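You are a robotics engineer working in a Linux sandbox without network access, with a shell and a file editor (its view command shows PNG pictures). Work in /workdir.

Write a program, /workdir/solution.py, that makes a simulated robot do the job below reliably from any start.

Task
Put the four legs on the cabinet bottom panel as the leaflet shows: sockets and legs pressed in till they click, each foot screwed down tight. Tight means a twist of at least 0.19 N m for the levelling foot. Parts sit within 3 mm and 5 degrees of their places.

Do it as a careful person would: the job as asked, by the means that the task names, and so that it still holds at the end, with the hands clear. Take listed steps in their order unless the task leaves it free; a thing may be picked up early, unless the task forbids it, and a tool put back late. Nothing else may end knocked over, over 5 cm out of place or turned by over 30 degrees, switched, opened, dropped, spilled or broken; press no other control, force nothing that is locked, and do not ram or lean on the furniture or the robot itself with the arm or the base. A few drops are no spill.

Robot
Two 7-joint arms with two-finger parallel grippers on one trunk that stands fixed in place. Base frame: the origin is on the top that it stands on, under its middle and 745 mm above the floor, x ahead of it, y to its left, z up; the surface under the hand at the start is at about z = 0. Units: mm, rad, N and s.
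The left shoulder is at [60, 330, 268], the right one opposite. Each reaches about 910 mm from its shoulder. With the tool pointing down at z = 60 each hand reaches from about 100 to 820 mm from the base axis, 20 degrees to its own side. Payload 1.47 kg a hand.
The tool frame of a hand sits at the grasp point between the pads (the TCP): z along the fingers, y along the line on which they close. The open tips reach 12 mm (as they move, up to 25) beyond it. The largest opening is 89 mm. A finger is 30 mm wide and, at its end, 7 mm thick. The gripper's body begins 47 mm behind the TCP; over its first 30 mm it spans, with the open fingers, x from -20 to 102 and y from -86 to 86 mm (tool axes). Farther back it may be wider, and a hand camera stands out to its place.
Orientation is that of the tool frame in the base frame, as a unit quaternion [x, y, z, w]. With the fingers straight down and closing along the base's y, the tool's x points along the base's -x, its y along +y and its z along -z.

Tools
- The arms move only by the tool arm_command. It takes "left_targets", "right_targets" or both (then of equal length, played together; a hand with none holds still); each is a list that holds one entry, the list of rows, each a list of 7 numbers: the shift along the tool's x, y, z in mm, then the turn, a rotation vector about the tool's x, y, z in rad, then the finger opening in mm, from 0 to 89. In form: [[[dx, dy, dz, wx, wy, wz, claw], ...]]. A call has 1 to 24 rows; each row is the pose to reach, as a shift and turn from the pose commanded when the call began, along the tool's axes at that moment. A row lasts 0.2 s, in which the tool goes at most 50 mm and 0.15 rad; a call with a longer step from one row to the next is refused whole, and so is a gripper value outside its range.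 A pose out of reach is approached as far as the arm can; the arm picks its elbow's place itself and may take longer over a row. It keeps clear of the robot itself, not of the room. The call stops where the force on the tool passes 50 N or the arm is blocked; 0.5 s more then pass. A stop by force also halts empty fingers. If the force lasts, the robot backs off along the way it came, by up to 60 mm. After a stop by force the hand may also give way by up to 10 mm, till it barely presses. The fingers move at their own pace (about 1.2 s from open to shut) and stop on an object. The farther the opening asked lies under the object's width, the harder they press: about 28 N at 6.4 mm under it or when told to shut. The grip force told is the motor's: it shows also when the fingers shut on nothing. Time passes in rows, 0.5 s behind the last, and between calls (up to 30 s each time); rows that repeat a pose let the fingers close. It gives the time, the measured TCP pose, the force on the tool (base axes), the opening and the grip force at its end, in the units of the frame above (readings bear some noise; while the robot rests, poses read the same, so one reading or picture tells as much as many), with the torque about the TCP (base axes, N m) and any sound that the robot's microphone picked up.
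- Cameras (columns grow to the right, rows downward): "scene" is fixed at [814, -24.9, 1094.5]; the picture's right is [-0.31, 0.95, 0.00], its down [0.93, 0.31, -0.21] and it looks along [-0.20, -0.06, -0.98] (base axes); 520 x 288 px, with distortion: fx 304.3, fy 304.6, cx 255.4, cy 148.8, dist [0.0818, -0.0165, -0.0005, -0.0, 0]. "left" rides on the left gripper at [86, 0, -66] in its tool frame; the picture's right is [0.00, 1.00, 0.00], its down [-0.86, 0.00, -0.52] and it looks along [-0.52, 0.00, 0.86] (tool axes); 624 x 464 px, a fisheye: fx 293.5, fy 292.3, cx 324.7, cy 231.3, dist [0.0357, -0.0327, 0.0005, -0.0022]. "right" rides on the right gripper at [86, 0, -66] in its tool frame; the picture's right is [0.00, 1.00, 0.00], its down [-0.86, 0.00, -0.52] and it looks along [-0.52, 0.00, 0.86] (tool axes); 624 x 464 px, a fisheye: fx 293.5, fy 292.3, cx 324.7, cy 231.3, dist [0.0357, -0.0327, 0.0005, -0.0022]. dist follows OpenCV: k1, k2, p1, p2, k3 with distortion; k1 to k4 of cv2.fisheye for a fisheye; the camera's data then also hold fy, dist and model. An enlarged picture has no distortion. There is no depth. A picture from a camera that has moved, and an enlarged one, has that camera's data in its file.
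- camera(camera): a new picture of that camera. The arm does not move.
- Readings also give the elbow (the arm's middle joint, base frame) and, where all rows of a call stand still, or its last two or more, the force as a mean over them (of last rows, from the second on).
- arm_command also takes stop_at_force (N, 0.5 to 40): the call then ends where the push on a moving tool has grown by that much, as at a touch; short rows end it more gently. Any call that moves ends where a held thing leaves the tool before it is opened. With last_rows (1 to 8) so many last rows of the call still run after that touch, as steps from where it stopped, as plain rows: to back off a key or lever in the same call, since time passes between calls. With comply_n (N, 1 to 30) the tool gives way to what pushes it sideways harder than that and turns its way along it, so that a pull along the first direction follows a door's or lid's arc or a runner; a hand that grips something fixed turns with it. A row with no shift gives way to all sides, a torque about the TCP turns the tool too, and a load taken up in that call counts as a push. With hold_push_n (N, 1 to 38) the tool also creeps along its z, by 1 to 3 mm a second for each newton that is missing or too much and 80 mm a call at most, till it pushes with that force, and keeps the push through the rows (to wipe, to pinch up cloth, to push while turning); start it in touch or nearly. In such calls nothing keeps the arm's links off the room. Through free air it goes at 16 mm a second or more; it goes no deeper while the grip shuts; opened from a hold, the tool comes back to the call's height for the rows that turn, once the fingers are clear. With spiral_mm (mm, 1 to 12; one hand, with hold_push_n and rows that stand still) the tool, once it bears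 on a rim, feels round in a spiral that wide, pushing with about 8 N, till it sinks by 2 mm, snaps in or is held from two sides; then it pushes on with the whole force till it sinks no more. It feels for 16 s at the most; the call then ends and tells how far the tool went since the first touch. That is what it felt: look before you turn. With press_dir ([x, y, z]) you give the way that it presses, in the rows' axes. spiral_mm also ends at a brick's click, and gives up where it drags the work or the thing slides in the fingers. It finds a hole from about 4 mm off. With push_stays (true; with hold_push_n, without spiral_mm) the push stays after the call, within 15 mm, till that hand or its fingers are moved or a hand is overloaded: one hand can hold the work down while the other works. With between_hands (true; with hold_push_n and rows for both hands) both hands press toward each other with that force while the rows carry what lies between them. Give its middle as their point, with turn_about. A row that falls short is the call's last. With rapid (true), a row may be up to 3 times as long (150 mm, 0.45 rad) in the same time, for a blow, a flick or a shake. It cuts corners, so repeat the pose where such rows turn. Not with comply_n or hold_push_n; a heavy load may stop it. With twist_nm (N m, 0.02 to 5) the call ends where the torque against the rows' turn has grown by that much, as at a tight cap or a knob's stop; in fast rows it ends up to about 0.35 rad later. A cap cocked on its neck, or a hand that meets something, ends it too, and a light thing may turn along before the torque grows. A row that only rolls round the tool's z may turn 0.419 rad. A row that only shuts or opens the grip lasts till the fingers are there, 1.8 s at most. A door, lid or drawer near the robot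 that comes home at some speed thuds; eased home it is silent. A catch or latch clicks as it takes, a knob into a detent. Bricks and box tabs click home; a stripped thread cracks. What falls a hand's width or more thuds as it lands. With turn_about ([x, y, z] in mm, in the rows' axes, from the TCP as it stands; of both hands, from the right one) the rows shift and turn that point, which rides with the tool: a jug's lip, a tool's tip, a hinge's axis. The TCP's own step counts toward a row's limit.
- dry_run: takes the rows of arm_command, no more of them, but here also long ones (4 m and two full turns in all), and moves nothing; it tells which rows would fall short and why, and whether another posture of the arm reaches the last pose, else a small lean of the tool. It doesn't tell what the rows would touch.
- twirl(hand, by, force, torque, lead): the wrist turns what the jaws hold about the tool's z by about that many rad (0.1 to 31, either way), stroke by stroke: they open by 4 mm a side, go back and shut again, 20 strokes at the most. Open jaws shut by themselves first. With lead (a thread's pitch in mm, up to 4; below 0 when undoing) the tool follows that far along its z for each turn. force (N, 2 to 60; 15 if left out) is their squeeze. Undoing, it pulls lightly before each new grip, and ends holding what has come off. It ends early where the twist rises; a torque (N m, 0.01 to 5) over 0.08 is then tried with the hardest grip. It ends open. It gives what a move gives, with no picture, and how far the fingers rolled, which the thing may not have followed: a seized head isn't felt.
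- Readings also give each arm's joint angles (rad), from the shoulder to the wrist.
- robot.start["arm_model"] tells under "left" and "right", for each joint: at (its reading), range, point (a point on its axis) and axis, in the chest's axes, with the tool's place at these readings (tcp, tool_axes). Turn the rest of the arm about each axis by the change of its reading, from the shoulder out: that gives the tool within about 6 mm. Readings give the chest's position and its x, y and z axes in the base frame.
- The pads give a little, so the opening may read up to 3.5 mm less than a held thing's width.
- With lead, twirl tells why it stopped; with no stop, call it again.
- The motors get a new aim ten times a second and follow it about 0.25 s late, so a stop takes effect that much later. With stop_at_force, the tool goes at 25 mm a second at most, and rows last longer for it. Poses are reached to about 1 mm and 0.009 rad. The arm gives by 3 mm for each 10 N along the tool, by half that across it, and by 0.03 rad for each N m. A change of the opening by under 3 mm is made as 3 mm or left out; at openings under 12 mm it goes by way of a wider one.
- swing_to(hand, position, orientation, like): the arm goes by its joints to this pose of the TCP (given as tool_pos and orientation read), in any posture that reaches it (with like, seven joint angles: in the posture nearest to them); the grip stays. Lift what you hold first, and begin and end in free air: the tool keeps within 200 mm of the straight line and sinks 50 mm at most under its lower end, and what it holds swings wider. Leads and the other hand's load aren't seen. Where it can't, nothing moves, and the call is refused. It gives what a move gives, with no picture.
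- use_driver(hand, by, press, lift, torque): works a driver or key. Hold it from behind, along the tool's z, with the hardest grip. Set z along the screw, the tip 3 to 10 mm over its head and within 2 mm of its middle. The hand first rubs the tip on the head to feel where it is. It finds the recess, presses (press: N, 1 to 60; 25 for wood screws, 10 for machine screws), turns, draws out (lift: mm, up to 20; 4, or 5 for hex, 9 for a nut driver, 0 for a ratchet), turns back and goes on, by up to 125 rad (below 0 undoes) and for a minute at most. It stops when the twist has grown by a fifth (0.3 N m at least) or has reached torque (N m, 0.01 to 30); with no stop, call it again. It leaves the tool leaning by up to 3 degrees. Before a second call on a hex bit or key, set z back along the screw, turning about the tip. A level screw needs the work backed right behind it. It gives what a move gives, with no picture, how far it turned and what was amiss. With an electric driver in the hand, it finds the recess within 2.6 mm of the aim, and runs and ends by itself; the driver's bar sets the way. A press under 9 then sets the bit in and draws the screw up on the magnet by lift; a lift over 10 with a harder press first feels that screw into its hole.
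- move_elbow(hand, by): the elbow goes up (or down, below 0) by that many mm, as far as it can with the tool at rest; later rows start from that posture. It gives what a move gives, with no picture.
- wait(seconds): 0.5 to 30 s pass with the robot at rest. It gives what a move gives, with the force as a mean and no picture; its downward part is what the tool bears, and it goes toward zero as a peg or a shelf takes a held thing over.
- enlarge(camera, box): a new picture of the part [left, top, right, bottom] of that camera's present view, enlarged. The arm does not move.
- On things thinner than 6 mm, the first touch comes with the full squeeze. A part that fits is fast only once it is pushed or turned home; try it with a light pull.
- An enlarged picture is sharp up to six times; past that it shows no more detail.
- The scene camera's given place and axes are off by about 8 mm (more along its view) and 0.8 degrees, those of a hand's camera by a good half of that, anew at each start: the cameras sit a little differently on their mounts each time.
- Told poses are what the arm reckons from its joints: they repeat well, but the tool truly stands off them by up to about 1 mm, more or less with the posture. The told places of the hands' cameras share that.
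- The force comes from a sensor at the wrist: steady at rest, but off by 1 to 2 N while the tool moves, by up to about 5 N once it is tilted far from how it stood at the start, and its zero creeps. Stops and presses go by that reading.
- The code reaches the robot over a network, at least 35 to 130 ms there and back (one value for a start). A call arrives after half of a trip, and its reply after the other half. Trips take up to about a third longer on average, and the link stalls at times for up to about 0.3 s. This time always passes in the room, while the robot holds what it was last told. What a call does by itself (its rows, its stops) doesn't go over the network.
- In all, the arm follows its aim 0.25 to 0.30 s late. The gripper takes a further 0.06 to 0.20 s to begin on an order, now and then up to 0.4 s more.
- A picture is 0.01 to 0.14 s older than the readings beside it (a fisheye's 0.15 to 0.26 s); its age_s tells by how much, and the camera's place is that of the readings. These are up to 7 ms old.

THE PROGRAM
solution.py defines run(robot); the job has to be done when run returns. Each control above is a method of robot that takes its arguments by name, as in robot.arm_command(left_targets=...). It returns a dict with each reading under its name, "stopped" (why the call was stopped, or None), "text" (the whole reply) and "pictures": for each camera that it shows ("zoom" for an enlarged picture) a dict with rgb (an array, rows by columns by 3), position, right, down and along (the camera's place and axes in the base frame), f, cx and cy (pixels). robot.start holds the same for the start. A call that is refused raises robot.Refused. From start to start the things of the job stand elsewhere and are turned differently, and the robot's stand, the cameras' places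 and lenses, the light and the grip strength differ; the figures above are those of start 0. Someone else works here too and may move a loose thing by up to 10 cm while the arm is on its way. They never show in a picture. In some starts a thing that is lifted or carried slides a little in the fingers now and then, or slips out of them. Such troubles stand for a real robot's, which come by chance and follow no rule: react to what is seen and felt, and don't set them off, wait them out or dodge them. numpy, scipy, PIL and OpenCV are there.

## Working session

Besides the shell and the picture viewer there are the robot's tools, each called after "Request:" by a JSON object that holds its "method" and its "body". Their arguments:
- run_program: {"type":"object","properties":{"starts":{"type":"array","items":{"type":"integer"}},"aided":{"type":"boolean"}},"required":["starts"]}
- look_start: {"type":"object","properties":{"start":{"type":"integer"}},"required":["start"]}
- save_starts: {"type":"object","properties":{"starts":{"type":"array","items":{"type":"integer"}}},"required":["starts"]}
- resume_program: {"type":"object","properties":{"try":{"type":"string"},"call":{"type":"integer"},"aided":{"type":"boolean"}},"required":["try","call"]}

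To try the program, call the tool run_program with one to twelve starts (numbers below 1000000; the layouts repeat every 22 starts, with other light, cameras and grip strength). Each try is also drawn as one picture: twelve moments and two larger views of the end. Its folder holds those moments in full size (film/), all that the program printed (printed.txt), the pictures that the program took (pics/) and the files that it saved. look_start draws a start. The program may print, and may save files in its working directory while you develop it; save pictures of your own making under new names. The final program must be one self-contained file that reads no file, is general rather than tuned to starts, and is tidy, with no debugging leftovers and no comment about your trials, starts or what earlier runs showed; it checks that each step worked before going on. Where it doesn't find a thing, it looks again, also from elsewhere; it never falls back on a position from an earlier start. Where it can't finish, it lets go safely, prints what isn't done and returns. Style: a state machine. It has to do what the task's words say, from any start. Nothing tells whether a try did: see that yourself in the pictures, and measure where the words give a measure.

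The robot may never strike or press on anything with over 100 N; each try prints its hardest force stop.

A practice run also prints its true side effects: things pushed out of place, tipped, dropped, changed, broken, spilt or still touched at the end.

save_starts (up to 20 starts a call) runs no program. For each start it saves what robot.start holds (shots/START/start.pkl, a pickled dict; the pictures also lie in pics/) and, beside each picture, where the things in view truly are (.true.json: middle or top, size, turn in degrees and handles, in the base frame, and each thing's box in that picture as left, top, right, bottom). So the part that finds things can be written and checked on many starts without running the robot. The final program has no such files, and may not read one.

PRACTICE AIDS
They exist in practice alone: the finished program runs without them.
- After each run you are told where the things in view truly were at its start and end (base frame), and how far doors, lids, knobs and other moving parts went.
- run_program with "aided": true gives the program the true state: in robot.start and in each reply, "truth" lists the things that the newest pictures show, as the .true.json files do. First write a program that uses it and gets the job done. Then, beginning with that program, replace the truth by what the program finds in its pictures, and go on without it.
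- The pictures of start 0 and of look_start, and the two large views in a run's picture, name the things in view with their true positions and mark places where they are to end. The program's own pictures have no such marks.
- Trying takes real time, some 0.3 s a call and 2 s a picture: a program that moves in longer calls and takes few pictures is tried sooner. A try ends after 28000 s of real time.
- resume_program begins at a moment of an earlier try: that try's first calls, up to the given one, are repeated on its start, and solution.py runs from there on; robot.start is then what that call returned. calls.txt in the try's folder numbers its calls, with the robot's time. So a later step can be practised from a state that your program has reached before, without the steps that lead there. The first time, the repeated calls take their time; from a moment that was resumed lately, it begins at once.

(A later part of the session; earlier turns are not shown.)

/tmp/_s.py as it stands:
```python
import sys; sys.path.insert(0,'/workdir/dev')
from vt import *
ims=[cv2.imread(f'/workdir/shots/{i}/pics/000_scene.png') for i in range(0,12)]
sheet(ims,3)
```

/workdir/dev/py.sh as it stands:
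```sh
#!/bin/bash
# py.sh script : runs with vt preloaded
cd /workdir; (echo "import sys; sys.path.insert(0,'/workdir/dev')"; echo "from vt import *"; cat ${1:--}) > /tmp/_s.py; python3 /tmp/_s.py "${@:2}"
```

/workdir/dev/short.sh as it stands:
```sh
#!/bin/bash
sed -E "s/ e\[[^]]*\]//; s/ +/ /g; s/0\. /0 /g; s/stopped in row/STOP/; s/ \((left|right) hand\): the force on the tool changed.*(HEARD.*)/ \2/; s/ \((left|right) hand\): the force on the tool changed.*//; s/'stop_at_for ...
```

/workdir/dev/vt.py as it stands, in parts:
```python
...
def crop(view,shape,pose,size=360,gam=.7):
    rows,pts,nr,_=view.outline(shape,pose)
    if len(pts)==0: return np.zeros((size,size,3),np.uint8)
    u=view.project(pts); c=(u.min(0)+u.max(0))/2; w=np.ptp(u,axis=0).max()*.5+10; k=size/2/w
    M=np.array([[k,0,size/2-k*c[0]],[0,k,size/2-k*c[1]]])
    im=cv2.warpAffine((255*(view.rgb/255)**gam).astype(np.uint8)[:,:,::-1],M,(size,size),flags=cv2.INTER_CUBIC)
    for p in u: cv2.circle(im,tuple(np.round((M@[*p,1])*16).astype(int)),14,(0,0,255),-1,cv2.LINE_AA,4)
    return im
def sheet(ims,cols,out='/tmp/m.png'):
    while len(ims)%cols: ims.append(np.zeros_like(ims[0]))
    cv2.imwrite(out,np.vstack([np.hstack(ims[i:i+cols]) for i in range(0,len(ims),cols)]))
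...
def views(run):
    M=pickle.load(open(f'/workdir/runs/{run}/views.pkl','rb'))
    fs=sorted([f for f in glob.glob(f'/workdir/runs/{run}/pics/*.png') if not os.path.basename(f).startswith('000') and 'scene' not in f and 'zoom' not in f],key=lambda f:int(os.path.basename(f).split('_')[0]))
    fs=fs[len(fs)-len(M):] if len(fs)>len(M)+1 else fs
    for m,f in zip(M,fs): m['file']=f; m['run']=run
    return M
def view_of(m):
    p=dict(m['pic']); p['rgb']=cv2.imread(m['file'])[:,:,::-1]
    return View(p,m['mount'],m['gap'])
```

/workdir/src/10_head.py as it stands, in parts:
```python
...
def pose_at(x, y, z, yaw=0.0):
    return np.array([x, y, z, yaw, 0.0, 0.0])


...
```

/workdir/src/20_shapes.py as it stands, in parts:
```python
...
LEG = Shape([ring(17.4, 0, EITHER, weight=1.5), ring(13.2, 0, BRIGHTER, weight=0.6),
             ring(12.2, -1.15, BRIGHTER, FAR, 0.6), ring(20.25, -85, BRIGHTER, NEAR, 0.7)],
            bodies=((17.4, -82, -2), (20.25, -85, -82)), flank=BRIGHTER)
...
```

```bash
cd /workdir; grep -n "HEARD" runs/041_start39/log.txt | sed -E 's/ n[0-9]+ \[.*HEARD/ HEARD/' | tr '\n' ';'; echo; sed -n '/#412 /,/#446 /p' runs/041_start39/log.txt | dev/short.sh 190; grep -B8 -A6 "^PRESS_LEG the far right" runs/041_start39/log.txt | dev/short.sh 190
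```

```text
90:  #73 88.6 l HEARD snap;129:  #99 121.3 l HEARD snap;171:  #127 156.5 r HEARD snap;209:  #152 187.0 r HEARD snap;250:  #178 220.8 l HEARD snap;287:  #202 253.4 l HEARD snap;324:  #226 284.1 r HEARD snap;357:  #246 311.6 r HEARD snap;414:  #282 355.4 l HEARD pop;416:  #284 357.3 l HEARD snap;497:  #346 449.2 l HEARD pop;499:  #348 450.9 l HEARD snap;587:  #417 551.8 r HEARD pop;
 #412 545.2 r n4 [ 0.15 -0.84 0.22 0 0 0 0 ] -> [564.5, -243.7, 181.7] tilt[0 2] F[0.3, -0.3, 0.4] T[0.04, 0.02, 0.01] g55.5 j7 0.12 
 #413 546.6 r n4 [-0.95 0.16 0.12 0 0 0 0 ] -> [563.2, -243.5, 181.3] tilt[0 2] F[0.2, -0.2, 0.4] T[0.04, 0.02, 0.0] g55.5 j7 0.12 
 #414 look 78 right [('leg', [564.0, -245.0, 79.0], 90.0, 0), ('foot', [563.0, -244.0, 159.0], 90.0, 0)]
 held moved [ 0.24 -0.14 0.27] [0 0 0.] share 0.80
SET_FOOT the far right foot
 #415 550.3 r n17 [-0 0.05 25.24 0 0 0 0 ] {saf: 2.5} -> [563.6, -244.4, 160.0] tilt[0 0] F[1.7, -1.6, -1.4] T[-0.02, -0.02, -0.02] g55.5 j7 0.12 STOP 15
 #416 look 79 right [('leg', [564.0, -245.0, 79.0], 90.0, 0), ('foot', [564.0, -245.0, 138.0], 90.0, 0)]
 #417 551.8 r n2 [ 0 0 0 0 0 0 75.3] -> [563.3, -243.2, 162.0] tilt[0 0] F[0.2, -0.3, 0.7] T[0.05, 0.02, 0.01] g75.1 j7 0.12 HEARD pop
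 #418 552.7 r n1 [ 0 0 -29.25 0 0 0 75.3 ] -> [563.5, -243.3, 191.2] tilt[2 0] F[0.3, -0.6, 0.8] T[0.1, 0.03, 0.01] g75.1 j7 0.13 
SCREW the far right foot
 #419 554.7 r n7 [ 0 0 0 0 0 -2.48 38. ] -> [563.1, -243.1, 190.4] tilt[3 1] F[0.3, -0.2, 0.8] T[0.01, 0.03, 0.01] g38.5 j7 -2.32 
 #420 555.7 r n2 [-0.38 -0.5 2.65 0 0 0 38. ] -> [563.3, -244.7, 188.3] tilt[ 2 -1] F[0.1, -0.3, 0.7] T[0.05, 0.01, 0.01] g38.5 j7 -2.32 
 #421 557.0 r n4 [ 0.75 0.66 0.55 0 0 0 38. ] -> [563.0, -243.5, 187.9] tilt[3 1] F[0.1, -0.4, 0.7] T[0.07, 0.01, 0.01] g38.5 j7 -2.32 
 #422 558.8 r n8 [ 0.01 -0.02 7.65 0 0 0 38. ] {saf: 2} -> [563.2, -243.6, 184.8] tilt[1 2] F[0.2, -0.3, 1.5] T[0.04, 0.08, 0.01] g38.5 j7 -2.32 STOP 6
 #423 562.2 r n12 [ 0 0 0 0 0 4.7 38. ] {push: 3.2} -> [563.1, -243.7, 184.7] tilt[4 4] F[0.9, -0.7, 3.7] T[-0.06, -0.08, 0.02] g38.5 j7 2.33 
 #424 563.1 r n2 [-0.04 -0.01 -7. 0 0 0 38. ] -> [563.5, -243.0, 190.8] tilt[4 4] F[0.1, -0.3, 0.6] T[0.05, 0.01, 0.0] g38.5 j7 2.33 
 #425 566.1 r n12 [ 0 0 0 0 0 -4.68 38. ] -> [563.2, -243.2, 190.8] tilt[ 2 -1] F[0.1, -0.1, 0.6] T[0.01, 0.0, 0.02] g38.5 j7 -2.29 
 #426 567.1 r n2 [-0.25 -0.47 1.6 0 0 0 38. ] -> [563.0, -243.4, 188.9] tilt[ 2 -1] F[0.2, -0.3, 0.7] T[0.05, 0.03, 0.01] g38.5 j7 -2.29 
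 #427 569.1 r n8 [ 0.01 -0 7.2 0 0 0 38. ] {saf: 2} -> [563.3, -243.4, 184.5] tilt[ 2 -1] F[0.1, -0.4, 1.2] T[0.05, 0.02, 0.01] g38.5 j7 -2.29 STOP 7
 #428 572.4 r n12 [ 0 0 0 0 0 4.7 38. ] {push: 3.2} -> [563.1, -243.8, 184.4] tilt[2 1] F[0.1, -0.1, 3.9] T[0.06, 0.02, 0.01] g38.5 j7 2.37 
 #429 573.6 r n2 [-0.01 -0.01 -7. 0 0 0 38. ] -> [563.0, -244.1, 190.7] tilt[4 0] F[0.2, -0.2, 0.7] T[0.04, 0.02, 0.01] g38.5 j7 2.37 
 #430 576.6 r n12 [ 0 0 0 0 0 -4.71 38. ] -> [563.1, -243.9, 190.8] tilt[1 4] F[0.2, -0.3, 0.6] T[0.03, 0.02, 0.0] g38.5 j7 -2.30 
 #431 577.6 r n2 [ 0.1 0.14 1.9 0 0 0 38. ] -> [563.1, -242.9, 188.5] tilt[1 2] F[0.0, -0.2, 0.7] T[0.02, -0.01, 0.01] g38.5 j7 -2.29 
 #432 579.0 r n4 [-0.51 -0.64 -0.4 0 0 0 38. ] -> [563.1, -244.6, 188.7] tilt[3 3] F[0.0, -0.1, 0.5] T[0.01, 0.0, 0.01] g38.5 j7 -2.30 
 #433 580.3 r n4 [ 0.53 0.7 -0.2 0 0 0 38. ] -> [563.1, -243.4, 189.7] tilt[3 3] F[0.1, -0.2, 0.9] T[0.02, 0.0, 0.01] g38.5 j7 -2.29 
 #434 582.4 r n9 [ 0 -0.04 8.3 0 0 0 38. ] {saf: 2} -> [563.3, -243.5, 184.7] tilt[1 2] F[0.2, -0.3, 1.6] T[0.03, 0.05, 0.01] g38.5 j7 -2.29 STOP 8
 #435 585.8 r n12 [ 0 0 0 0 0 4.7 38. ] {push: 3.2} -> [563.0, -243.5, 184.7] tilt[2 1] F[0.7, -0.7, 2.8] T[0.0, -0.03, 0.01] g38.5 j7 2.36 
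 #436 586.8 r n2 [-0.01 -0.01 -7. 0 0 0 38. ] -> [562.4, -243.2, 191.1] tilt[ 1 -2] F[0.0, -0.1, 0.7] T[0.01, -0.02, 0.0] g38.5 j7 2.36 
 #437 589.8 r n12 [ 0 0 0 0 0 -4.71 38. ] -> [562.3, -242.9, 191.3] tilt[4 5] F[0.1, -0.3, 0.5] T[0.04, -0.01, 0.0] g38.5 j7 -2.31 
 #438 590.8 r n2 [-1.14 -0.18 2.1 0 0 0 38. ] -> [563.8, -244.2, 189.0] tilt[3 3] F[0.2, -0.5, 0.7] T[0.07, 0.01, 0.02] g38.5 j7 -2.30 
 #439 592.9 r n8 [ 0 -0.03 7.3 0 0 0 38. ] {saf: 2} -> [563.8, -244.3, 184.8] tilt[3 3] F[0.0, -0.4, 1.4] T[0.04, 0.01, 0.0] g38.5 j7 -2.30 STOP 8
 #440 596.2 r n12 [ 0 0 0 0 0 4.7 38. ] {push: 3.2} -> [563.9, -244.4, 184.6] tilt[-2 4] F[-0.2, 0.1, 3.6] T[0.07, 0.03, 0.02] g38.5 j7 2.35 
 #441 597.1 r n2 [-0.01 0.03 -7. 0 0 0 38. ] -> [563.2, -244.4, 190.9] tilt[-2 4] F[0.1, -0.2, 0.6] T[0.03, 0.0, 0.0] g38.5 j7 2.35 
 #442 600.1 r n12 [ 0 0 0 0 0 -4.7 38. ] -> [563.7, -243.9, 191.1] tilt[1 2] F[0.1, -0.2, 0.6] T[0.03, 0.01, 0.0] g38.5 j7 -2.30 
 #443 601.1 r n2 [ 0.58 -0.22 2. 0 0 0 38. ] -> [562.8, -244.1, 189.0] tilt[1 2] F[0.1, -0.2, 0.8] T[0.02, 0.01, 0.0] g38.5 j7 -2.29 
 #444 603.0 r n8 [-0 -0.01 7.4 0 0 0 38. ] {saf: 2} -> [563.1, -244.2, 184.6] tilt[1 2] F[0.1, -0.2, 1.3] T[0.01, 0.0, 0.01] g38.5 j7 -2.29 STOP 7
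 #445 606.3 r n12 [ 0 0 0 0 0 4.7 38. ] {push: 3.2} -> [563.3, -244.3, 184.5] tilt[ 4 -3] F[-0.1, -0.3, 4.1] T[0.1, 0.05, 0.01] g38.5 j7 2.37 
 #446 607.3 r n2 [-0 -0.03 -7. 0 0 0 38. ] -> [563.2, -244.5, 190.9] tilt[ 4 -3] F[0.0, -0.5, 0.6] T[0.07, -0.02, 0.0] g38.5 j7 2.36 
 #220 look 49 right [('leg', [565.0, -245.0, 198.0], 90.0, 0)]
 held moved [-0.16 1.01 0.41] [0 0 0.] share 0.81
 locate ['SOCKET'] [ 562.92 -244.4 46. ] [-0.02 0 0 ] moved [-0.64 0.66 0 ] share 0.79
ALIGN the far right leg
 #221 276.3 r n4 [-0.77 1.12 92.41 0 0 0 0 ] -> [562.4, -245.8, 146.9] tilt[-2 4] F[0.2, -0.4, -0.3] T[0.05, 0.03, 0.01] g34.8 j7 0.08 
 #222 277.6 r n4 [ 0.55 -0.35 0.21 0 0 0 0 ] -> [563.2, -245.7, 147.1] tilt[-2 4] F[0.2, -0.5, -0.4] T[0.08, 0.01, 0.01] g34.8 j7 0.08 
 #223 look 50 right [('leg', [564.0, -246.0, 106.0], 90.0, 0)]
 held moved [ 0.28 -0.43 -0.48] [0 0 0.] share 0.79
PRESS_LEG the far right leg
 #224 279.9 r n15 [ 0.06 0.12 28.93 0 0 0 0 ] {saf: 4} -> [563.3, -245.1, 137.2] tilt[-4 4] F[-0.2, -0.2, 0.1] T[0.08, 0.02, 0.0] g34.8 j7 0.06 STOP 8
 #225 281.5 r n5 [0 0 0 0 0 0 0.] {push: 8, 'comply_n': 1.5} -> [562.9, -245.1, 125.1] tilt[-4 6] F[0.2, 0.6, 0.1] T[0.16, 0.0, 0.03] g34.8 j7 0.05 
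 #226 284.1 r n10 [0 0 0 0 0 0 0.] {push: 23} -> [564.4, -244.9, 120.3] tilt[4 4] F[-10.9, -1.2, 22.7] T[-0.04, 0.19, -0.03] g34.8 j7 0.05 HEARD snap
 #227 286.5 r n2 [ 0 0 0 0 0 0 54.7] -> [563.2, -244.9, 120.1] tilt[10 4] F[0.0, -0.4, 0.2] T[0.06, -0.01, 0.02] g54.8 j7 0.06 
VERIFY the far right leg
 #228 287.3 r n1 [ 0.45 -0.18 -45. 0 0 0 54.7 ] -> [563.2, -244.9, 152.7] tilt[2 2] F[0.1, -0.3, -0.2] T[0.05, 0.03, 0.02] g54.8 j7 0.08 
```

```bash
cd /workdir; grep -n "HEARD" runs/041_start45/log.txt | sed -E 's/ n[0-9]+ \[.*HEARD/ HEARD/' | tr '\n' ';'; echo; sed -n '/#219 /,/#238 /p' runs/041_start45/log.txt | dev/short.sh 190; sed -n '/#519 /,/#528 /p' runs/041_start45/log.txt | dev/short.sh 190
```

```text
88:  #71 86.5 l HEARD snap;124:  #94 114.9 l HEARD snap;163:  #119 146.0 r HEARD snap;203:  #146 179.9 r HEARD snap;239:  #169 211.1 l HEARD snap;272:  #189 238.7 l HEARD snap;310:  #214 287.8 r HEARD snap;328:  #225 302.0 r HEARD pop;344:  #235 332.3 r HEARD snap;378:  #256 361.5 r HEARD snap;413:  #278 389.8 l HEARD pop;415:  #280 391.3 l HEARD snap;531:  #361 502.6 l HEARD pop;533:  #363 504.1 l HEARD snap;631:  #438 612.9 r HEARD pop;633:  #440 614.4 r HEARD snap;673:  #476 683.0 r HEARD pop;675:  #478 685.5 r HEARD snap;733:  #520 731.4 r HEARD pop;
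 #219 look 50 right [('leg', [565.0, -345.0, 79.0], 90.0, 0)]
 locate ['LEG'] [ 562.2 -345.63 129.4 ] [0.26 0 0 ] moved [-3.85 -1.43 -1.6 ] share 0.64
GRIP the far right leg
 #220 294.2 r n3 [-3.71 1.6 43.2 0 0 0 76. ] -> [562.3, -345.4, 162.6] tilt[-2 0] F[0.3, -0.3, 0.3] T[0.06, 0.05, -0.02] g75.6 j7 -0.12 
 #221 297.2 r n12 [ 0.09 0 44.2 0 0 0 76. ] {saf: 6} -> [562.4, -345.5, 118.2] tilt[-2 0] F[0.1, -0.5, 0.4] T[0.09, 0.02, -0.02] g75.6 j7 -0.14 
 #222 look 51 right [('leg', [565.0, -345.0, 79.0], 90.0, 0)]
 locate ['LEG'] [ 563.07 -345.38 130.63] [0.26 0 0 ] moved [0.87 0.24 1.23] share 0.80
 #223 299.1 r n2 [0 0 0 0 0 0 0.] -> [562.7, -346.2, 119.5] tilt[-2 -2] F[-0.5, -2.7, 0.8] T[0.06, 0.08, 0.0] g34.9 j7 -0.14 
PRESS_LEG the far right leg
 #224 300.0 r n1 [ 0 -0 0.4 0 0 0 0 ] {saf: 4} -> [562.7, -346.2, 119.4] tilt[-2 -2] F[-1.8, -2.5, 2.8] T[0.04, 0.08, 0.0] g34.9 j7 -0.14 
SETBACK nothing takes it
RECOVER the far right leg
 #225 302.0 r n7 [ -0.24 0.24 -120.6 0 0 0 0 ] -> [562.1, -346.0, 239.3] tilt[0 0] F[0.3, -0.4, -0.2] T[0.07, 0.04, -0.01] g34.9 j7 -0.08 HEARD pop
AIM the far right leg
 #226 303.0 r n2 [ 3.96 -1.78 -0.7 0 0 0 0 ] -> [566.1, -344.8, 240.2] tilt[ 0 -2] F[0.3, -0.6, -0.1] T[0.09, 0.05, -0.02] g34.9 j7 -0.08 
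 #227 look 52 right [('leg', [569.0, -344.0, 200.0], 89.0, 1)]
 held moved [-0.27 -0.29 0.23] [0 0 0.] share 0.64
 locate ['SOCKET'] [ 564.36 -345.89 46. ] [0.26 0 0 ] moved [-1.69 -1.7 0 ] share 0.64
ALIGN the far right leg
 #228 304.5 r n4 [-0.98 1.19 92.33 0 0 0 0 ] -> [565.1, -345.4, 147.5] tilt[ 0 -2] F[0.2, -0.3, -0.1] T[0.06, 0.03, -0.01] g34.9 j7 -0.12 
 #229 305.9 r n4 [ 0.03 0.78 -0.37 0 0 0 0 ] -> [565.8, -346.0, 148.2] tilt[ 0 -2] F[0.5, -0.3, -0.2] T[0.06, 0.07, -0.01] g34.9 j7 -0.12 
 #230 307.4 r n4 [-0.67 0.17 0.33 0 0 0 0 ] -> [565.0, -346.3, 147.4] tilt[ 0 -2] F[0.1, -0.5, -0.3] T[0.08, 0.02, -0.01] g34.9 j7 -0.12 
 #231 look 53 right [('leg', [568.0, -346.0, 107.0], 89.0, 1)]
 held moved [0.19 0.03 0.24] [0 0 0.] share 0.55
PRESS_LEG the far right leg
 #232 310.1 r n15 [ 0 -0.06 28.77 0 0 0 0 ] {saf: 4} -> [564.0, -346.2, 138.0] tilt[-2 -2] F[-0.3, -0.4, 0.3] T[0.06, 0.1, -0.01] g34.9 j7 -0.12 STOP 8
 #233 311.7 r n5 [0 0 0 0 0 0 0.] {push: 8, 'comply_n': 1.5} -> [562.8, -346.0, 133.4] tilt[-6 -2] F[0.1, -0.4, -0.1] T[0.08, 0.07, -0.01] g34.9 j7 -0.13 
 #234 329.7 r n7 [0 0 0 0 0 0 0.] {push: 22, 'spiral_mm': 3} -> [562.4, -345.6, 120.3] tilt[ 6 -6] F[1.1, -5.7, 9.0] T[-0.23, 0.03, -0.01] g34.9 j7 -0.10 
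 #235 332.3 r n10 [0 0 0 0 0 0 0.] {push: 23} -> [562.8, -346.7, 119.3] tilt[6 0] F[-6.5, -7.2, 23.7] T[0.01, 0.18, -0.11] g34.9 j7 -0.12 HEARD snap
 #236 334.5 r n2 [ 0 0 0 0 0 0 54.7] -> [562.7, -346.8, 119.3] tilt[6 0] F[0.2, -0.4, 0.2] T[0.07, 0.02, -0.01] g54.7 j7 -0.12 
VERIFY the far right leg
 #237 335.3 r n1 [ 0.27 -0 -45. 0 0 0 54.7 ] -> [560.2, -341.6, 150.0] tilt[-6 4] F[0.4, -0.4, 0.4] T[0.09, 0.04, -0.02] g54.7 j7 -0.10 
 #238 336.3 r n2 [ -0.25 -0.16 -41. 0 0 0 54.7 ] -> [560.5, -341.6, 191.1] tilt[-6 4] F[0.3, -0.6, 0.2] T[0.1, 0.05, -0.02] g54.7 j7 -0.08 
 #519 look 97 right [('leg', [405.0, -346.0, 79.0], 90.0, 0), ('foot', [405.0, -346.0, 160.0], 90.0, 0)]
 held moved [0.02 0.04 0.31] [0 0 0.] share 0.83
SET_FOOT the near right foot
 #520 731.4 r n17 [ 0.05 -0.05 25.37 0 0 0 0 ] {saf: 2.5} -> [404.7, -346.7, 160.7] tilt[-2 0] F[-0.2, -0.5, 2.4] T[0.13, 0.1, -0.01] g55.6 j7 -0.05 STOP 16 HEARD pop
 #521 look 98 right [('leg', [405.0, -346.0, 80.0], 90.0, 0), ('foot', [405.0, -346.0, 139.0], 90.0, 0)]
 #522 733.0 r n2 [ 0 0 0 0 0 0 75.3] -> [404.7, -346.7, 159.7] tilt[-2 0] F[0.2, -0.6, 0.5] T[0.11, 0.03, -0.01] g75.2 j7 -0.05 
 #523 733.8 r n1 [ -0.06 -0 -31.55 0 0 0 75.3 ] -> [404.7, -346.7, 191.2] tilt[0 0] F[0.4, -0.6, 0.4] T[0.11, 0.05, -0.01] g75.2 j7 -0.05 
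SCREW the near right foot
 #524 735.5 r n6 [ 0 0 0 0 0 -2.3 38. ] -> [404.8, -346.2, 191.0] tilt[ 2 -5] F[0.3, -0.4, 0.4] T[0.07, 0.04, -0.02] g38.4 j7 -2.21 
 #525 736.5 r n2 [-0.02 -1.17 3.25 0 0 0 38. ] -> [403.5, -347.4, 187.7] tilt[ 2 -5] F[0.0, -0.6, 0.4] T[0.12, 0.0, -0.01] g38.4 j7 -2.21 
 #526 738.4 r n8 [ 0.04 0.02 7.45 0 0 0 38. ] {saf: 2} -> [404.0, -347.1, 184.2] tilt[ 0 -4] F[0.2, -0.4, 1.3] T[0.13, 0.01, 0.0] g38.4 j7 -2.21 STOP 7
 #527 741.8 r n12 [ 0 0 0 0 0 4.7 38. ] {push: 3.2} -> [403.5, -347.5, 184.3] tilt[-4 -1] F[-0.6, -0.5, 3.6] T[0.09, 0.11, 0.01] g38.4 j7 2.21 
 #528 742.8 r n2 [ 0.03 0.01 -7. 0 0 0 38. ] -> [403.9, -347.6, 190.7] tilt[ 3 -3] F[0.0, -0.4, 0.8] T[0.09, 0.0, 0.0] g38.4 j7 2.21 
```

```bash
cd /workdir; grep -n "calibrate (" runs/041_start*/log.txt | cut -c1-200 | sed 's/array//g'; sed -n '/#207 /,/#219 /p' runs/041_start45/log.txt | dev/short.sh 190; dev/py.sh <<'E'
M=views('041_start45')
ims=[]
for n,p in ((50,[562.2,-345.63,129.4]),(50,[565,-345.3,131]),(51,[563.07,-345.38,130.63])):
    v=view_of(M[n]); ims.append(crop(v,LEG,pose_at(*p),500,.5))
sheet(ims,3)
E
```

```text
runs/041_start38/log.txt:28:     calibrate (([-4.01, -0.5 , -7.23]), ([-5.22, -6.48,  2.19]), ([484.29, -74.39,  18.  ,  -0.  ,   0.  ,   0.  ]))
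runs/041_start38/log.txt:53:     calibrate (([ 1.61, -3.37, -2.03]), ([-1.75, -9.38,  5.92]), ([484.6 , -73.52,  18.  ,  -0.  ,   0.  ,   0.  ]))
runs/041_start39/log.txt:30:     calibrate (([ 2.36, -2.58, -5.55]), ([ 0.6 , -0.94, -7.23]), ([483.73, -75.26,  18.  ,  -0.  ,   0.  ,   0.  ]))
runs/041_start39/log.txt:55:     calibrate (([ 2.48,  6.37, -9.61]), ([-3.6 ,  3.78, -4.42]), ([484.28, -74.95,  18.  ,  -0.  ,   0.  ,   0.  ]))
runs/041_start40/log.txt:29:     calibrate (([-0.1 ,  1.91, -2.41]), ([ -6.09,  -4.24, -11.42]), ([485.01,  24.92,  18.  ,  -0.  ,   0.  ,   0.  ]))
runs/041_start40/log.txt:54:     calibrate (([ 1.74,  6.26, -8.03]), ([ 7.15, 11.5 , -4.74]), ([485.57,  24.97,  18.  ,   0.  ,   0.  ,   0.  ]))
runs/041_start41/log.txt:28:     calibrate (([-1.13, -1.05, -0.47]), ([-0.34,  1.4 , -3.79]), ([ 485.44, -125.49,   18.  ,    0.  ,    0.  ,    0.  ]))
runs/041_start41/log.txt:53:     calibrate (([0.38, 0.8 , 8.31]), ([1.52, 4.92, 9.7 ]), ([ 486.1 , -125.03,   18.  ,   -0.  ,    0.  ,    0.  ]))
runs/041_start42/log.txt:29:     calibrate (([ 1.13, -0.01, -5.52]), ([-4.67, -1.55, -0.71]), ([484.48,  25.07,  18.  ,  -0.  ,   0.  ,   0.  ]))
runs/041_start42/log.txt:54:     calibrate (([-5.49,  3.28,  4.39]), ([ 1.61, -2.41, -6.72]), ([484.84,  25.71,  18.  ,  -0.  ,   0.  ,   0.  ]))
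runs/041_start43/log.txt:29:     calibrate (([ 1.19,  2.5 , -1.37]), ([-1.96, 11.85, -0.46]), ([485.71, -75.52,  18.  ,   0.  ,   0.  ,   0.  ]))
runs/041_start43/log.txt:54:     calibrate (([ 2.29, -3.74, -1.8 ]), ([-3.83, -9.47, -1.34]), ([485.61, -74.53,  18.  ,  -0.  ,   0.  ,   0.  ]))
runs/041_start44/log.txt:30:     calibrate (([ 1.05, -0.53, -5.91]), ([-6.29,  2.95, -5.3 ]), ([485.72, -75.08,  18.  ,   0.  ,   0.  ,   0.  ]))
runs/041_start44/log.txt:55:     calibrate (([ 4.18, -3.11, -2.  ]), ([-6.03,  1.88,  4.54]), ([484.87, -75.3 ,  18.  ,  -0.  ,   0.  ,   0.  ]))
runs/041_start45/log.txt:30:     calibrate (([ 5.31, -0.27,  6.26]), ([-1.85, 13.23, -5.51]), ([ 486.11, -174.78,   18.  ,    0.  ,    0.  ,    0.  ]))
runs/041_start45/log.txt:55:     calibrate (([-2.06,  2.82, -2.  ]), ([  0.01,   3.12, -16.28]), ([ 483.24, -175.33,   18.  ,    0.  ,    0.  ,    0.  ]))
 #207 look 48 right [('leg', [566.0, -343.0, 199.0], 90.0, 0)]
 held moved [0.26 0.76 1.68] [0 0 0.] share 0.76
 locate ['SOCKET'] [ 566.05 -344.2 46. ] [0.26 0 0 ] moved [2.14 0.06 0 ] share 0.65
ALIGN the far right leg
 #208 262.5 r n4 [ 0.78 1.99 94.97 0 -0.01 0 0 ] -> [565.2, -345.8, 145.7] tilt[0 4] F[0.2, -0.4, -0.1] T[0.07, 0.05, -0.02] g34.9 j7 -0.15 
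 #209 263.9 r n4 [ 0.67 -0.69 0.48 0 0 0 0 ] -> [565.9, -344.9, 145.7] tilt[0 4] F[0.4, -0.5, -0.2] T[0.08, 0.07, -0.01] g34.9 j7 -0.15 
 #210 look 49 right [('leg', [567.0, -344.0, 105.0], 90.0, 0)]
 held moved [ 0.08 -0.03 0.08] [0 0 0.] share 0.67
PRESS_LEG the far right leg
 #211 265.8 r n15 [-0 0.12 29.56 0 0 0 0 ] {saf: 4} -> [565.4, -345.8, 136.9] tilt[-4 4] F[-0.1, -0.5, 0.2] T[0.03, 0.12, -0.02] g34.9 j7 -0.15 STOP 6
 #212 267.4 r n5 [0 0 0 0 0 0 0.] {push: 8, 'comply_n': 1.5} -> [564.4, -345.6, 131.3] tilt[-2 0] F[1.6, -1.2, 0.2] T[0.0, -0.07, -0.02] g34.9 j7 -0.15 
 #213 285.2 r n7 [0 0 0 0 0 0 0.] {push: 22, 'spiral_mm': 3} -> [563.9, -345.1, 121.2] tilt[ 2 -6] F[1.8, -4.5, 8.2] T[-0.12, -0.07, -0.01] g34.9 j7 -0.13 
 #214 287.8 r n10 [0 0 0 0 0 0 0.] {push: 23} -> [564.1, -346.1, 119.8] tilt[ 4 -2] F[-4.8, -6.2, 21.1] T[0.12, 0.08, -0.09] g34.9 j7 -0.14 HEARD snap
 #215 290.1 r n2 [ 0 0 0 0 0 0 54.7] -> [564.0, -346.2, 119.8] tilt[ 4 -2] F[0.3, -0.3, 0.5] T[0.07, 0.04, -0.01] g54.7 j7 -0.14 
VERIFY the far right leg
 #216 290.9 r n1 [ 0.18 0.09 -45. 0 0 0 54.7 ] -> [561.7, -342.5, 152.1] tilt[-10 2] F[0.2, -0.6, 0.1] T[0.1, 0.02, -0.03] g54.7 j7 -0.12 
 #217 291.9 r n2 [ -0.39 -0.08 -38.9 0 0 0 54.7 ] -> [561.9, -342.8, 190.7] tilt[-12 2] F[0.2, -0.7, 0.1] T[0.1, 0.03, -0.02] g54.7 j7 -0.10 
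 #218 292.9 r n2 [ 3.95 1.4 -15.35 0 0.01 0 54.7 ] -> [565.9, -344.0, 206.6] tilt[0 0] F[0.2, -0.5, 0.2] T[0.08, 0.04, -0.01] g54.7 j7 -0.09 
 #219 look 50 right [('leg', [565.0, -345.0, 79.0], 90.0, 0)]
```

View /tmp/m.png

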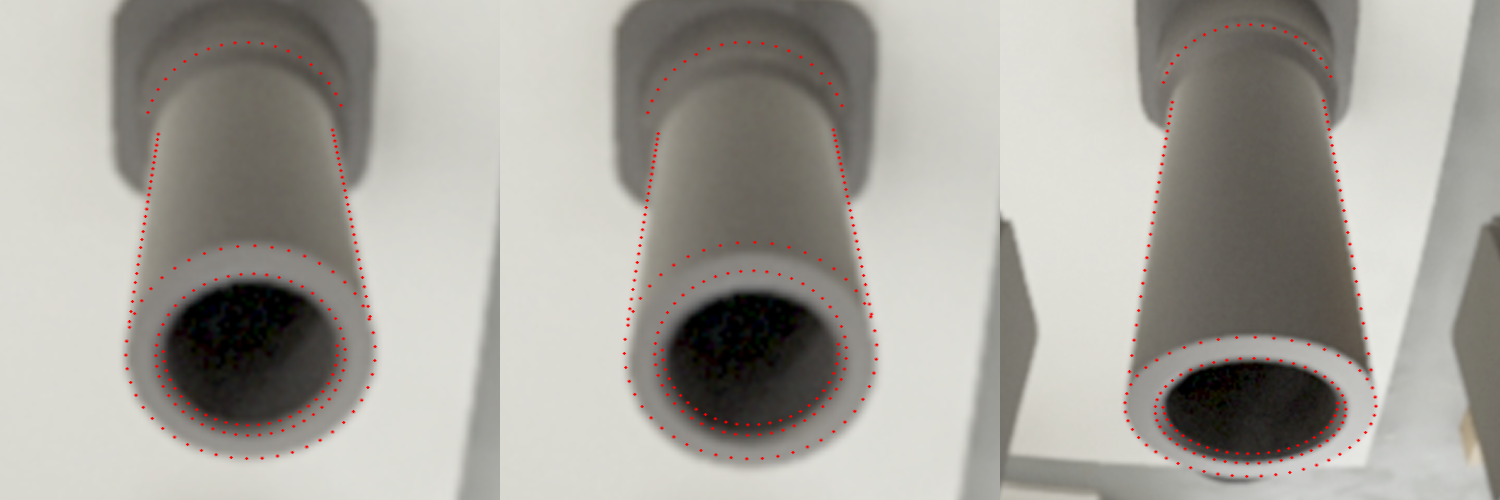

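```bash
cd /workdir; sed -n '/#265 /,/#282 /p' runs/041_start39/log.txt | dev/short.sh 170; echo; sed -n '/#384 /,/#398 /p' runs/041_start41/log.txt | dev/short.sh 170
```

```text
 #265 look 59 left [('leg', [565.0, 95.0, 79.0], 90.0, 0), ('foot', [565.0, 94.0, 192.0], 90.0, 1)]
 held moved [ 0.42 -0.57 0.79] [0 0 0.] share 0.80
 locate ['LEG'] [563.21 95.1 131. ] [-0.01 0 0 ] moved [-0.45 0.5 0 ] share 0.71
ALIGN the far left foot
 #266 334.6 l n2 [-1.73 -1.31 33.09 0 0 0 0 ] -> [561.6, 95.7, 180.8] tilt[-2 -6] F[-0.1, -0.1, -1.0] T[0.01, -0.01, 0.0] g55.9 j7 0.49 
 #267 336.0 l n4 [ 0.61 0.48 -0.2 0 0 0 0 ] -> [563.3, 95.2, 181.2] tilt[-2 -6] F[-0.1, 0.1, -0.8] T[-0.01, 0.01, 0.01] g55.9 j7 0.49 
 #268 337.4 l n4 [-1.09 -0.01 0.2 0 0 0 0 ] -> [562.1, 94.6, 180.9] tilt[-2 -6] F[-0.1, -0.2, -0.9] T[0.02, -0.01, 0.01] g55.9 j7 0.49 
 #269 338.7 l n4 [ 0.11 -0.62 -0.11 0 0 0 0 ] -> [561.7, 95.3, 181.5] tilt[-2 -6] F[0.1, -0.2, -0.7] T[0.02, 0.02, 0.0] g55.9 j7 0.49 
 #270 340.1 l n4 [0.51 0.08 0.49 0 0 0 0 ] -> [561.9, 95.8, 181.0] tilt[-2 -6] F[-0.1, -0.1, -1.1] T[0.02, -0.01, 0.0] g55.9 j7 0.49 
 #271 look 60 left [('leg', [565.0, 95.0, 79.0], 90.0, 0), ('foot', [563.0, 96.0, 159.0], 90.0, 1)]
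 held moved [ 0.06 -0.3 -0.24] [0 0 0.] share 0.79
SET_FOOT the far left foot
 #272 342.8 l n17 [ 0.05 -0.15 25. 0 0 0 0 ] {saf: 2.5} -> [562.9, 95.0, 168.6] tilt[-2 -6] F[1.0, -0.8, -1.3] T[-0.05, -0.07, -0.01] g55.9 j7 0.49 STOP 10
 #273 344.1 l n9 [ 0.03 -0.08 12.6 0 0 0 0 ] {saf: 2.5} -> [562.9, 95.0, 167.4] tilt[ 0 -6] F[1.2, -1.3, -1.6] T[-0.05, -0.1, 0.0] g55.9 j7 0.49 STOP 4
 #274 345.4 l n8 [-0 -0.07 11.4 0 0 0 0 ] {saf: 2.5} -> [563.1, 95.5, 166.5] tilt[ 2 -8] F[0.5, -1.0, -1.4] T[-0.05, -0.06, 0.0] g55.9 j7 0.49 STOP 4
SETBACK its stud doesn't go in
RECOVER the far left foot
 #275 346.6 l n3 [ 0.1 0.39 -48.5 0 0 0 0 ] -> [562.3, 95.7, 215.2] tilt[-2 0] F[0.0, 0.1, -0.9] T[-0.02, 0.01, 0.0] g55.9 j7 0.48 
AIM the far left foot
 #276 look 61 left [('leg', [565.0, 95.0, 79.0], 90.0, 0), ('foot', [564.0, 96.0, 193.0], 90.0, 1)]
 held moved [-0.08 -0.23 0.1 ] [0 0 0.] share 0.82
 locate ['LEG'] [563.5 94.71 131. ] [-0.01 0 0 ] moved [ 0.3 -0.39 0 ] share 0.68
ALIGN the far left foot
 #277 347.7 l n2 [ 0.3 0.34 34.05 0 0 -0.01 0 ] -> [562.0, 95.3, 181.3] tilt[0 0] F[-0.2, -0.1, -0.8] T[0.02, 0.0, 0.0] g55.9 j7 0.50 
 #278 349.1 l n4 [ 0.53 -0.05 0.15 0 0 0 0 ] -> [563.3, 95.1, 181.4] tilt[0 0] F[-0.4, 0.0, -1.0] T[-0.02, -0.05, 0.0] g55.9 j7 0.50 
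 #279 350.4 l n4 [-0.77 -0.26 0.25 0 0 0 0 ] -> [562.7, 95.4, 180.9] tilt[0 0] F[0.0, 0.1, -0.9] T[-0.02, 0.01, 0.0] g55.9 j7 0.50 
 #280 look 62 left [('leg', [565.0, 95.0, 79.0], 90.0, 0), ('foot', [564.0, 96.0, 158.0], 90.0, 1)]
 held moved [-0.07 0.23 -0.3 ] [0 0 0.] share 0.80
SET_FOOT the far left foot
 #281 353.2 l n17 [ 0 0 24.7 0 0 0 0 ] {saf: 2.5} -> [562.5, 94.7, 168.4] tilt[ 0 -2] F[1.1, -0.9, -1.4] T[-0.06, -0.06, 0.0] g55.9 j7 0.50 STOP 10
 #282 355.4 l n9 [ 0 -0.02 12.2 0 0 0 0 ] {saf: 2.5} -> [562.5, 95.1, 160.1] tilt[ 0 -4] F[0.2, -0.7, -1.6] T[-0.14, -0.05, 0.0] g55.5 j7 0.50 STOP 8 HEARD pop

 #384 look 73 right [('leg', [565.0, -295.0, 79.0], 90.0, 0), ('foot', [566.0, -295.0, 193.0], 90.0, 0)]
 held moved [-0.39 -0.39 0.19] [0 0 0.] share 0.85
 locate ['LEG'] [ 566.04 -295.08 131. ] [-0.11 0 0 ] moved [0.18 0.92 0 ] share 0.68
ALIGN the far right foot
 #385 528.6 r n2 [-0.36 -1.04 34.1 0 0 -0.01 0 ] -> [566.2, -295.6, 181.5] tilt[4 4] F[0.1, 0.0, -0.7] T[0.01, 0.02, 0.01] g55.6 j7 0.04 
 #386 530.0 r n4 [ 0.28 -1.27 0.4 0 0 0 0 ] -> [566.3, -293.7, 180.9] tilt[4 4] F[0.2, -0.1, -0.7] T[0.01, 0.03, 0.01] g55.6 j7 0.04 
 #387 531.5 r n4 [ 0.18 0.62 -0.21 0 0 0 0 ] -> [566.7, -294.5, 181.7] tilt[4 4] F[0.2, 0.1, -0.7] T[-0.01, 0.03, 0.01] g55.6 j7 0.04 
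 #388 look 74 right [('leg', [565.0, -295.0, 79.0], 90.0, 0), ('foot', [566.0, -294.0, 160.0], 90.0, 0)]
 held moved [-0.12 0.1 0.14] [0 0 0.] share 0.83
SET_FOOT the far right foot
 #389 534.0 r n18 [-0.1 0.1 25.99 0 0 0 0 ] {saf: 2.5} -> [566.9, -294.8, 171.9] tilt[2 4] F[-0.4, -0.5, -0.1] T[-0.03, 0.04, 0.02] g55.6 j7 0.04 STOP 9
 #390 535.0 r n11 [-0.03 0.06 16.19 0 0 0 0 ] {saf: 2.5} -> [566.9, -294.7, 171.9] tilt[2 4] F[-0.4, -0.7, 0.1] T[-0.02, 0.05, 0.02] g55.6 j7 0.04 STOP 2
 #391 536.1 r n11 [-0.03 0.06 16.19 0 0 0 0 ] {saf: 2.5} -> [566.8, -294.7, 171.9] tilt[2 4] F[-0.6, -0.8, 0.2] T[-0.02, 0.04, 0.02] g55.6 j7 0.04 STOP 3
SETBACK its stud doesn't go in
RECOVER the far right foot
 #392 537.4 r n3 [ 0.09 -0.17 -43.1 0 0 0 0 ] -> [566.6, -293.6, 214.9] tilt[4 4] F[0.2, 0.1, -0.6] T[-0.02, 0.04, 0.01] g55.6 j7 0.05 
AIM the far right foot
 #393 look 75 right [('leg', [565.0, -295.0, 79.0], 90.0, 0), ('foot', [566.0, -293.0, 193.0], 90.0, 0)]
 held moved [ 0.15 -0.14 0.14] [0 0 0.] share 0.84
 locate ['LEG'] [ 565.53 -295.36 131. ] [-0.11 0 0 ] moved [-0.5 -0.28 0 ] share 0.67
ALIGN the far right foot
 #394 538.6 r n2 [-0.8 1.1 34.08 0 0 0 0 ] -> [566.0, -294.8, 180.7] tilt[4 4] F[0.3, 0.0, -0.5] T[0.0, 0.05, 0.02] g55.6 j7 0.04 
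 #395 look 76 right [('leg', [565.0, -295.0, 79.0], 90.0, 0), ('foot', [565.0, -295.0, 159.0], 90.0, 0)]
 held moved [ 0.13 -0.06 -0.14] [0 0 0.] share 0.80
SET_FOOT the far right foot
 #396 542.5 r n17 [-0.1 0.1 24.99 0 0 0 0 ] {saf: 2.5} -> [566.1, -295.8, 160.2] tilt[4 4] F[0.1, 0.1, -1.3] T[-0.01, 0.01, 0.01] g55.6 j7 0.04 STOP 16 HEARD pop
 #397 look 77 right [('leg', [565.0, -295.0, 79.0], 90.0, 0), ('foot', [565.0, -296.0, 138.0], 90.0, 0)]
 #398 544.0 r n2 [ 0 0 0 0 0 0 75.3] -> [566.8, -295.1, 159.9] tilt[4 4] F[0.2, 0.0, -0.4] T[0.0, 0.03, 0.01] g75.2 j7 0.04 HEARD snap
```

```bash
cd /workdir; for rc in 38:488 42:462 44:455 45:476; do r=${rc%:*}; c=${rc#*:}; echo == $rc; grep -B6 -A1 "#$c " runs/041_start$r/log.txt | grep -v locate | dev/short.sh 150; done; for rc in 40:351 41:417 41:425 44:414; do r=${rc%:*}; c=${rc#*:}; echo == $rc; grep -B1 -A1 "#$c " runs/041_start$r/log.txt | dev/short.sh 150; done
```

```text
== 38:488
 off centre -0.16
 #484 681.0 r n2 [ 0 0 0 0 0 0 60.] -> [403.6, -243.8, 149.0] tilt[10 0] F[0.2, 0.2, -0.8] T[-0.02, 0.03, 0.0] g60.4 j7 0.23 
 #485 682.0 r n2 [ 0 0 0 0 0 0 57.] -> [403.6, -243.8, 149.0] tilt[10 0] F[0.4, 0.1, -0.7] T[-0.01, 0.06, 0.01] g57.2 j7 0.23 
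 #486 683.0 r n2 [ 0 0 0 0 0 0 54.] -> [403.8, -243.6, 150.2] tilt[10 0] F[0.3, 1.3, -0.3] T[-0.02, 0.05, 0.0] g55.2 j7 0.23 
 #487 684.4 r n2 [0 0 0 0 0 0 0.] -> [403.9, -243.6, 150.3] tilt[12 0] F[-0.8, 0.4, 2.2] T[-0.02, 0.09, 0.01] g55.2 j7 0.23 
 #488 685.2 r n1 [0 0 0 0 0 0.05 0 ] -> [404.5, -243.5, 150.2] tilt[6 4] F[0.1, 0.6, 1.9] T[-0.03, 0.08, 0.01] g55.2 j7 0.27 HEARD pop
 #489 686.6 r n2 [ 0 0 0 0 0 0 75.3] -> [404.1, -244.4, 149.2] tilt[6 4] F[0.4, 0.0, -0.8] T[0.0, 0.05, 0.0] g75.6 j7 0.26 HEARD snap
== 42:462
 #456 645.4 r n2 [0 0 0 0 0 0 0.] -> [564.2, -143.9, 149.8] tilt[ 4 -10] F[-0.9, -0.3, 0.8] T[0.02, -0.13, 0.01] g55.4 j7 0.39 
 #457 646.2 r n1 [0 0 0 0 0 0.05 0 ] -> [564.2, -143.9, 149.8] tilt[ 4 -10] F[-0.8, -0.4, 1.0] T[0.04, -0.12, 0.15] g55.4 j7 0.44 
 #458 647.0 r n1 [0 0 0 0 0 0.05 0 ] -> [564.2, -143.9, 149.7] tilt[ 3 -10] F[-0.9, -0.2, 0.8] T[0.02, -0.12, 0.18] g55.4 j7 0.49 
 #459 648.0 r n1 [0 0 0 0 0 0.05 0 ] -> [564.2, -143.9, 149.7] tilt[ 1 -10] F[-0.9, -0.3, 0.7] T[0.01, -0.13, 0.21] g55.4 j7 0.53 
 #460 648.8 r n1 [0 0 0 0 0 0.05 0 ] -> [564.2, -143.9, 149.7] tilt[ 1 -10] F[-0.8, -0.5, 0.8] T[0.04, -0.11, 0.25] g55.4 j7 0.58 
 #461 649.6 r n1 [0 0 0 0 0 0.05 0 ] -> [564.2, -143.9, 149.7] tilt[ 0 -12] F[-0.8, -0.7, 0.8] T[0.05, -0.12, 0.3] g55.4 j7 0.63 
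 #462 650.5 r n1 [0 0 0 0 0 0.05 0 ] -> [564.1, -144.1, 149.4] tilt[ 3 -5] F[-0.7, -0.3, 0.9] T[0.03, -0.12, 0.01] g55.4 j7 0.68 HEARD pop
 #463 652.1 r n2 [ 0 0 0 0 0 0 75.3] -> [564.1, -144.1, 149.3] tilt[ 3 -7] F[-0.7, -0.3, 0.8] T[0.03, -0.09, 0.01] g75.2 j7 0.68 HEARD snap
== 44:455
 #449 613.5 r n2 [ 0 0 0 0 0 0 60.] -> [563.8, -244.4, 148.6] tilt[8 2] F[0.3, 0.0, 0.3] T[0.0, 0.05, -0.01] g60.1 j7 0.17 
 #450 614.5 r n2 [ 0 0 0 0 0 0 57.] -> [563.8, -244.4, 148.6] tilt[8 2] F[0.2, 0.1, 0.1] T[-0.02, 0.04, -0.01] g56.8 j7 0.17 
 #451 615.4 r n2 [ 0 0 0 0 0 0 54.] -> [563.8, -244.9, 148.8] tilt[8 0] F[0.2, -1.6, 0.7] T[-0.01, 0.04, -0.01] g55.2 j7 0.17 
 #452 616.8 r n2 [0 0 0 0 0 0 0.] -> [563.7, -244.9, 149.0] tilt[8 0] F[1.7, -2.2, 0.1] T[0.01, 0.05, 0.03] g55.2 j7 0.17 
 #453 617.6 r n1 [0 0 0 0 0 0.05 0 ] -> [563.7, -244.9, 148.9] tilt[6 0] F[1.7, -2.5, 0.3] T[0.09, 0.03, 0.05] g55.2 j7 0.21 
 #454 618.3 r n1 [0 0 0 0 0 0.05 0 ] -> [563.7, -244.9, 148.9] tilt[8 0] F[1.8, -2.3, 0.4] T[0.0, 0.03, 0.08] g55.2 j7 0.26 
 #455 619.1 r n1 [0 0 0 0 0 0.05 0 ] -> [563.7, -244.9, 148.9] tilt[8 1] F[1.8, -2.7, 0.3] T[0.02, 0.03, 0.12] g55.2 j7 0.30 HEARD pop
 #456 620.5 r n2 [ 0 0 0 0 0 0 75.3] -> [563.8, -244.3, 148.7] tilt[4 4] F[0.4, -0.1, 0.3] T[0.03, 0.06, 0.0] g75.6 j7 0.31 HEARD snap
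== 45:476
 #472 679.6 r n2 [ 0 0 0 0 0 0 68.] -> [564.3, -347.1, 148.9] tilt[ 6 -4] F[0.5, -0.6, 0.7] T[0.11, 0.06, 0.0] g68.5 j7 -0.05 
 #473 look 91 right [('leg', [565.0, -346.0, 79.0], 89.0, 0), ('foot', [565.0, -346.0, 129.0], 132.0, 0)]
 off centre -0.06
 #474 681.0 r n2 [ 0 0 0 0 0 0 60.] -> [564.3, -347.1, 148.9] tilt[ 6 -4] F[0.4, -0.4, 0.7] T[0.07, 0.06, 0.0] g60.3 j7 -0.05 
 #475 682.0 r n2 [ 0 0 0 0 0 0 57.] -> [564.3, -347.2, 148.9] tilt[ 6 -4] F[0.4, -0.7, 0.4] T[0.12, 0.05, 0.0] g57.3 j7 -0.05 
 #476 683.0 r n2 [ 0 0 0 0 0 0 54.] -> [564.3, -346.9, 149.2] tilt[ 6 -6] F[0.6, -0.2, 0.6] T[0.1, 0.07, -0.01] g55.6 j7 -0.04 HEARD pop
 #477 684.1 r n2 [0 0 0 0 0 0 0.] -> [564.4, -346.8, 149.2] tilt[ 6 -6] F[0.3, -0.6, 0.7] T[0.15, 0.03, 0.0] g55.6 j7 -0.04 
== 40:351
 #350 477.5 l n8 [ 0.02 -0.02 7.5 0 0 0 38. ] {saf: 2} -> [405.1, 195.8, 175.9] tilt[ 3 -2] F[0.3, 0.1, 0.8] T[-0.01, 0.08, -0.02] g38.0 j7 2.17 STOP 
 #351 480.9 l n12 [ 0 0 0 0 0 4.7 38. ] {push: 3.2} -> [405.7, 195.9, 174.2] tilt[-2 0] F[0.6, 0.4, 2.9] T[0.01, 0.02, 0.0] g38.0 j7 -2.36 HEARD pop
 #352 481.8 l n2 [ 0.01 0 -7. 0 0 0 38. ] -> [405.1, 196.0, 180.0] tilt[-2 0] F[0.3, 0.3, 0.0] T[-0.05, 0.03, -0.02] g38.0 j7 -2.35 HEARD snap
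== 41:417
 #416 581.5 r n9 [-0.02 -0.05 8.8 0 0 0 38. ] {saf: 2} -> [566.1, -294.9, 177.5] tilt[1 4] F[0.1, -0.2, 0.4] T[0.01, 0.06, 0.01] g38.4 j7 -2.30 STOP 8
 #417 584.9 r n12 [ 0 0 0 0 0 4.7 38. ] {push: 3.2} -> [565.9, -295.0, 175.8] tilt[4 0] F[-0.8, -0.9, 4.2] T[-0.03, 0.16, 0.03] g38.4 j7 2.35 HEARD po
 #418 585.9 r n2 [-0.02 -0.02 -7. 0 0 0 38. ] -> [565.7, -294.3, 180.8] tilt[4 2] F[0.2, -0.1, -0.6] T[0.01, 0.03, 0.01] g38.4 j7 2.35 HEARD snap
== 41:425
 #424 601.0 r n9 [ 0.01 -0.02 8.7 0 0 0 38. ] {saf: 2} -> [566.0, -294.2, 174.4] tilt[3 3] F[0.2, -0.3, 0.4] T[0.02, 0.09, 0.01] g38.4 j7 -2.30 STOP 8
 #425 602.2 r n3 [ 0 0 0 0 0 1.04 38. ] {push: 3.2} -> [566.5, -295.0, 174.3] tilt[ 4 -5] F[-0.4, -1.9, 5.6] T[-0.07, 0.09, 0.06] g38.4 j7 -1.26 HEARD
 #426 603.2 r n2 [-0.03 0.03 -7. 0 0 0 38. ] -> [565.5, -295.2, 177.4] tilt[-1 2] F[0.3, -0.2, -0.5] T[0.02, 0.04, 0.01] g38.4 j7 -1.27 HEARD snap
== 44:414
 #413 550.0 r n7 [ 0.02 -0.05 6.85 0 0 0 38. ] {saf: 2} -> [564.2, -245.1, 183.3] tilt[8 4] F[-0.2, -0.1, 1.2] T[0.0, -0.01, 0.0] g37.9 j7 -2.30 STOP 
 #414 553.4 r n12 [ 0 0 0 0 0 4.7 38. ] {push: 3.2} -> [563.8, -245.0, 181.5] tilt[ 1 -2] F[-0.6, -0.3, 3.3] T[0.11, 0.06, 0.02] g37.9 j7 2.34 HEARD p
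 #415 554.3 r n2 [ 0.01 -0.01 -7. 0 0 0 38. ] -> [564.5, -245.2, 187.6] tilt[ 3 -3] F[0.0, -0.1, 0.3] T[0.02, 0.0, 0.0] g37.9 j7 2.34 HEARD snap
```

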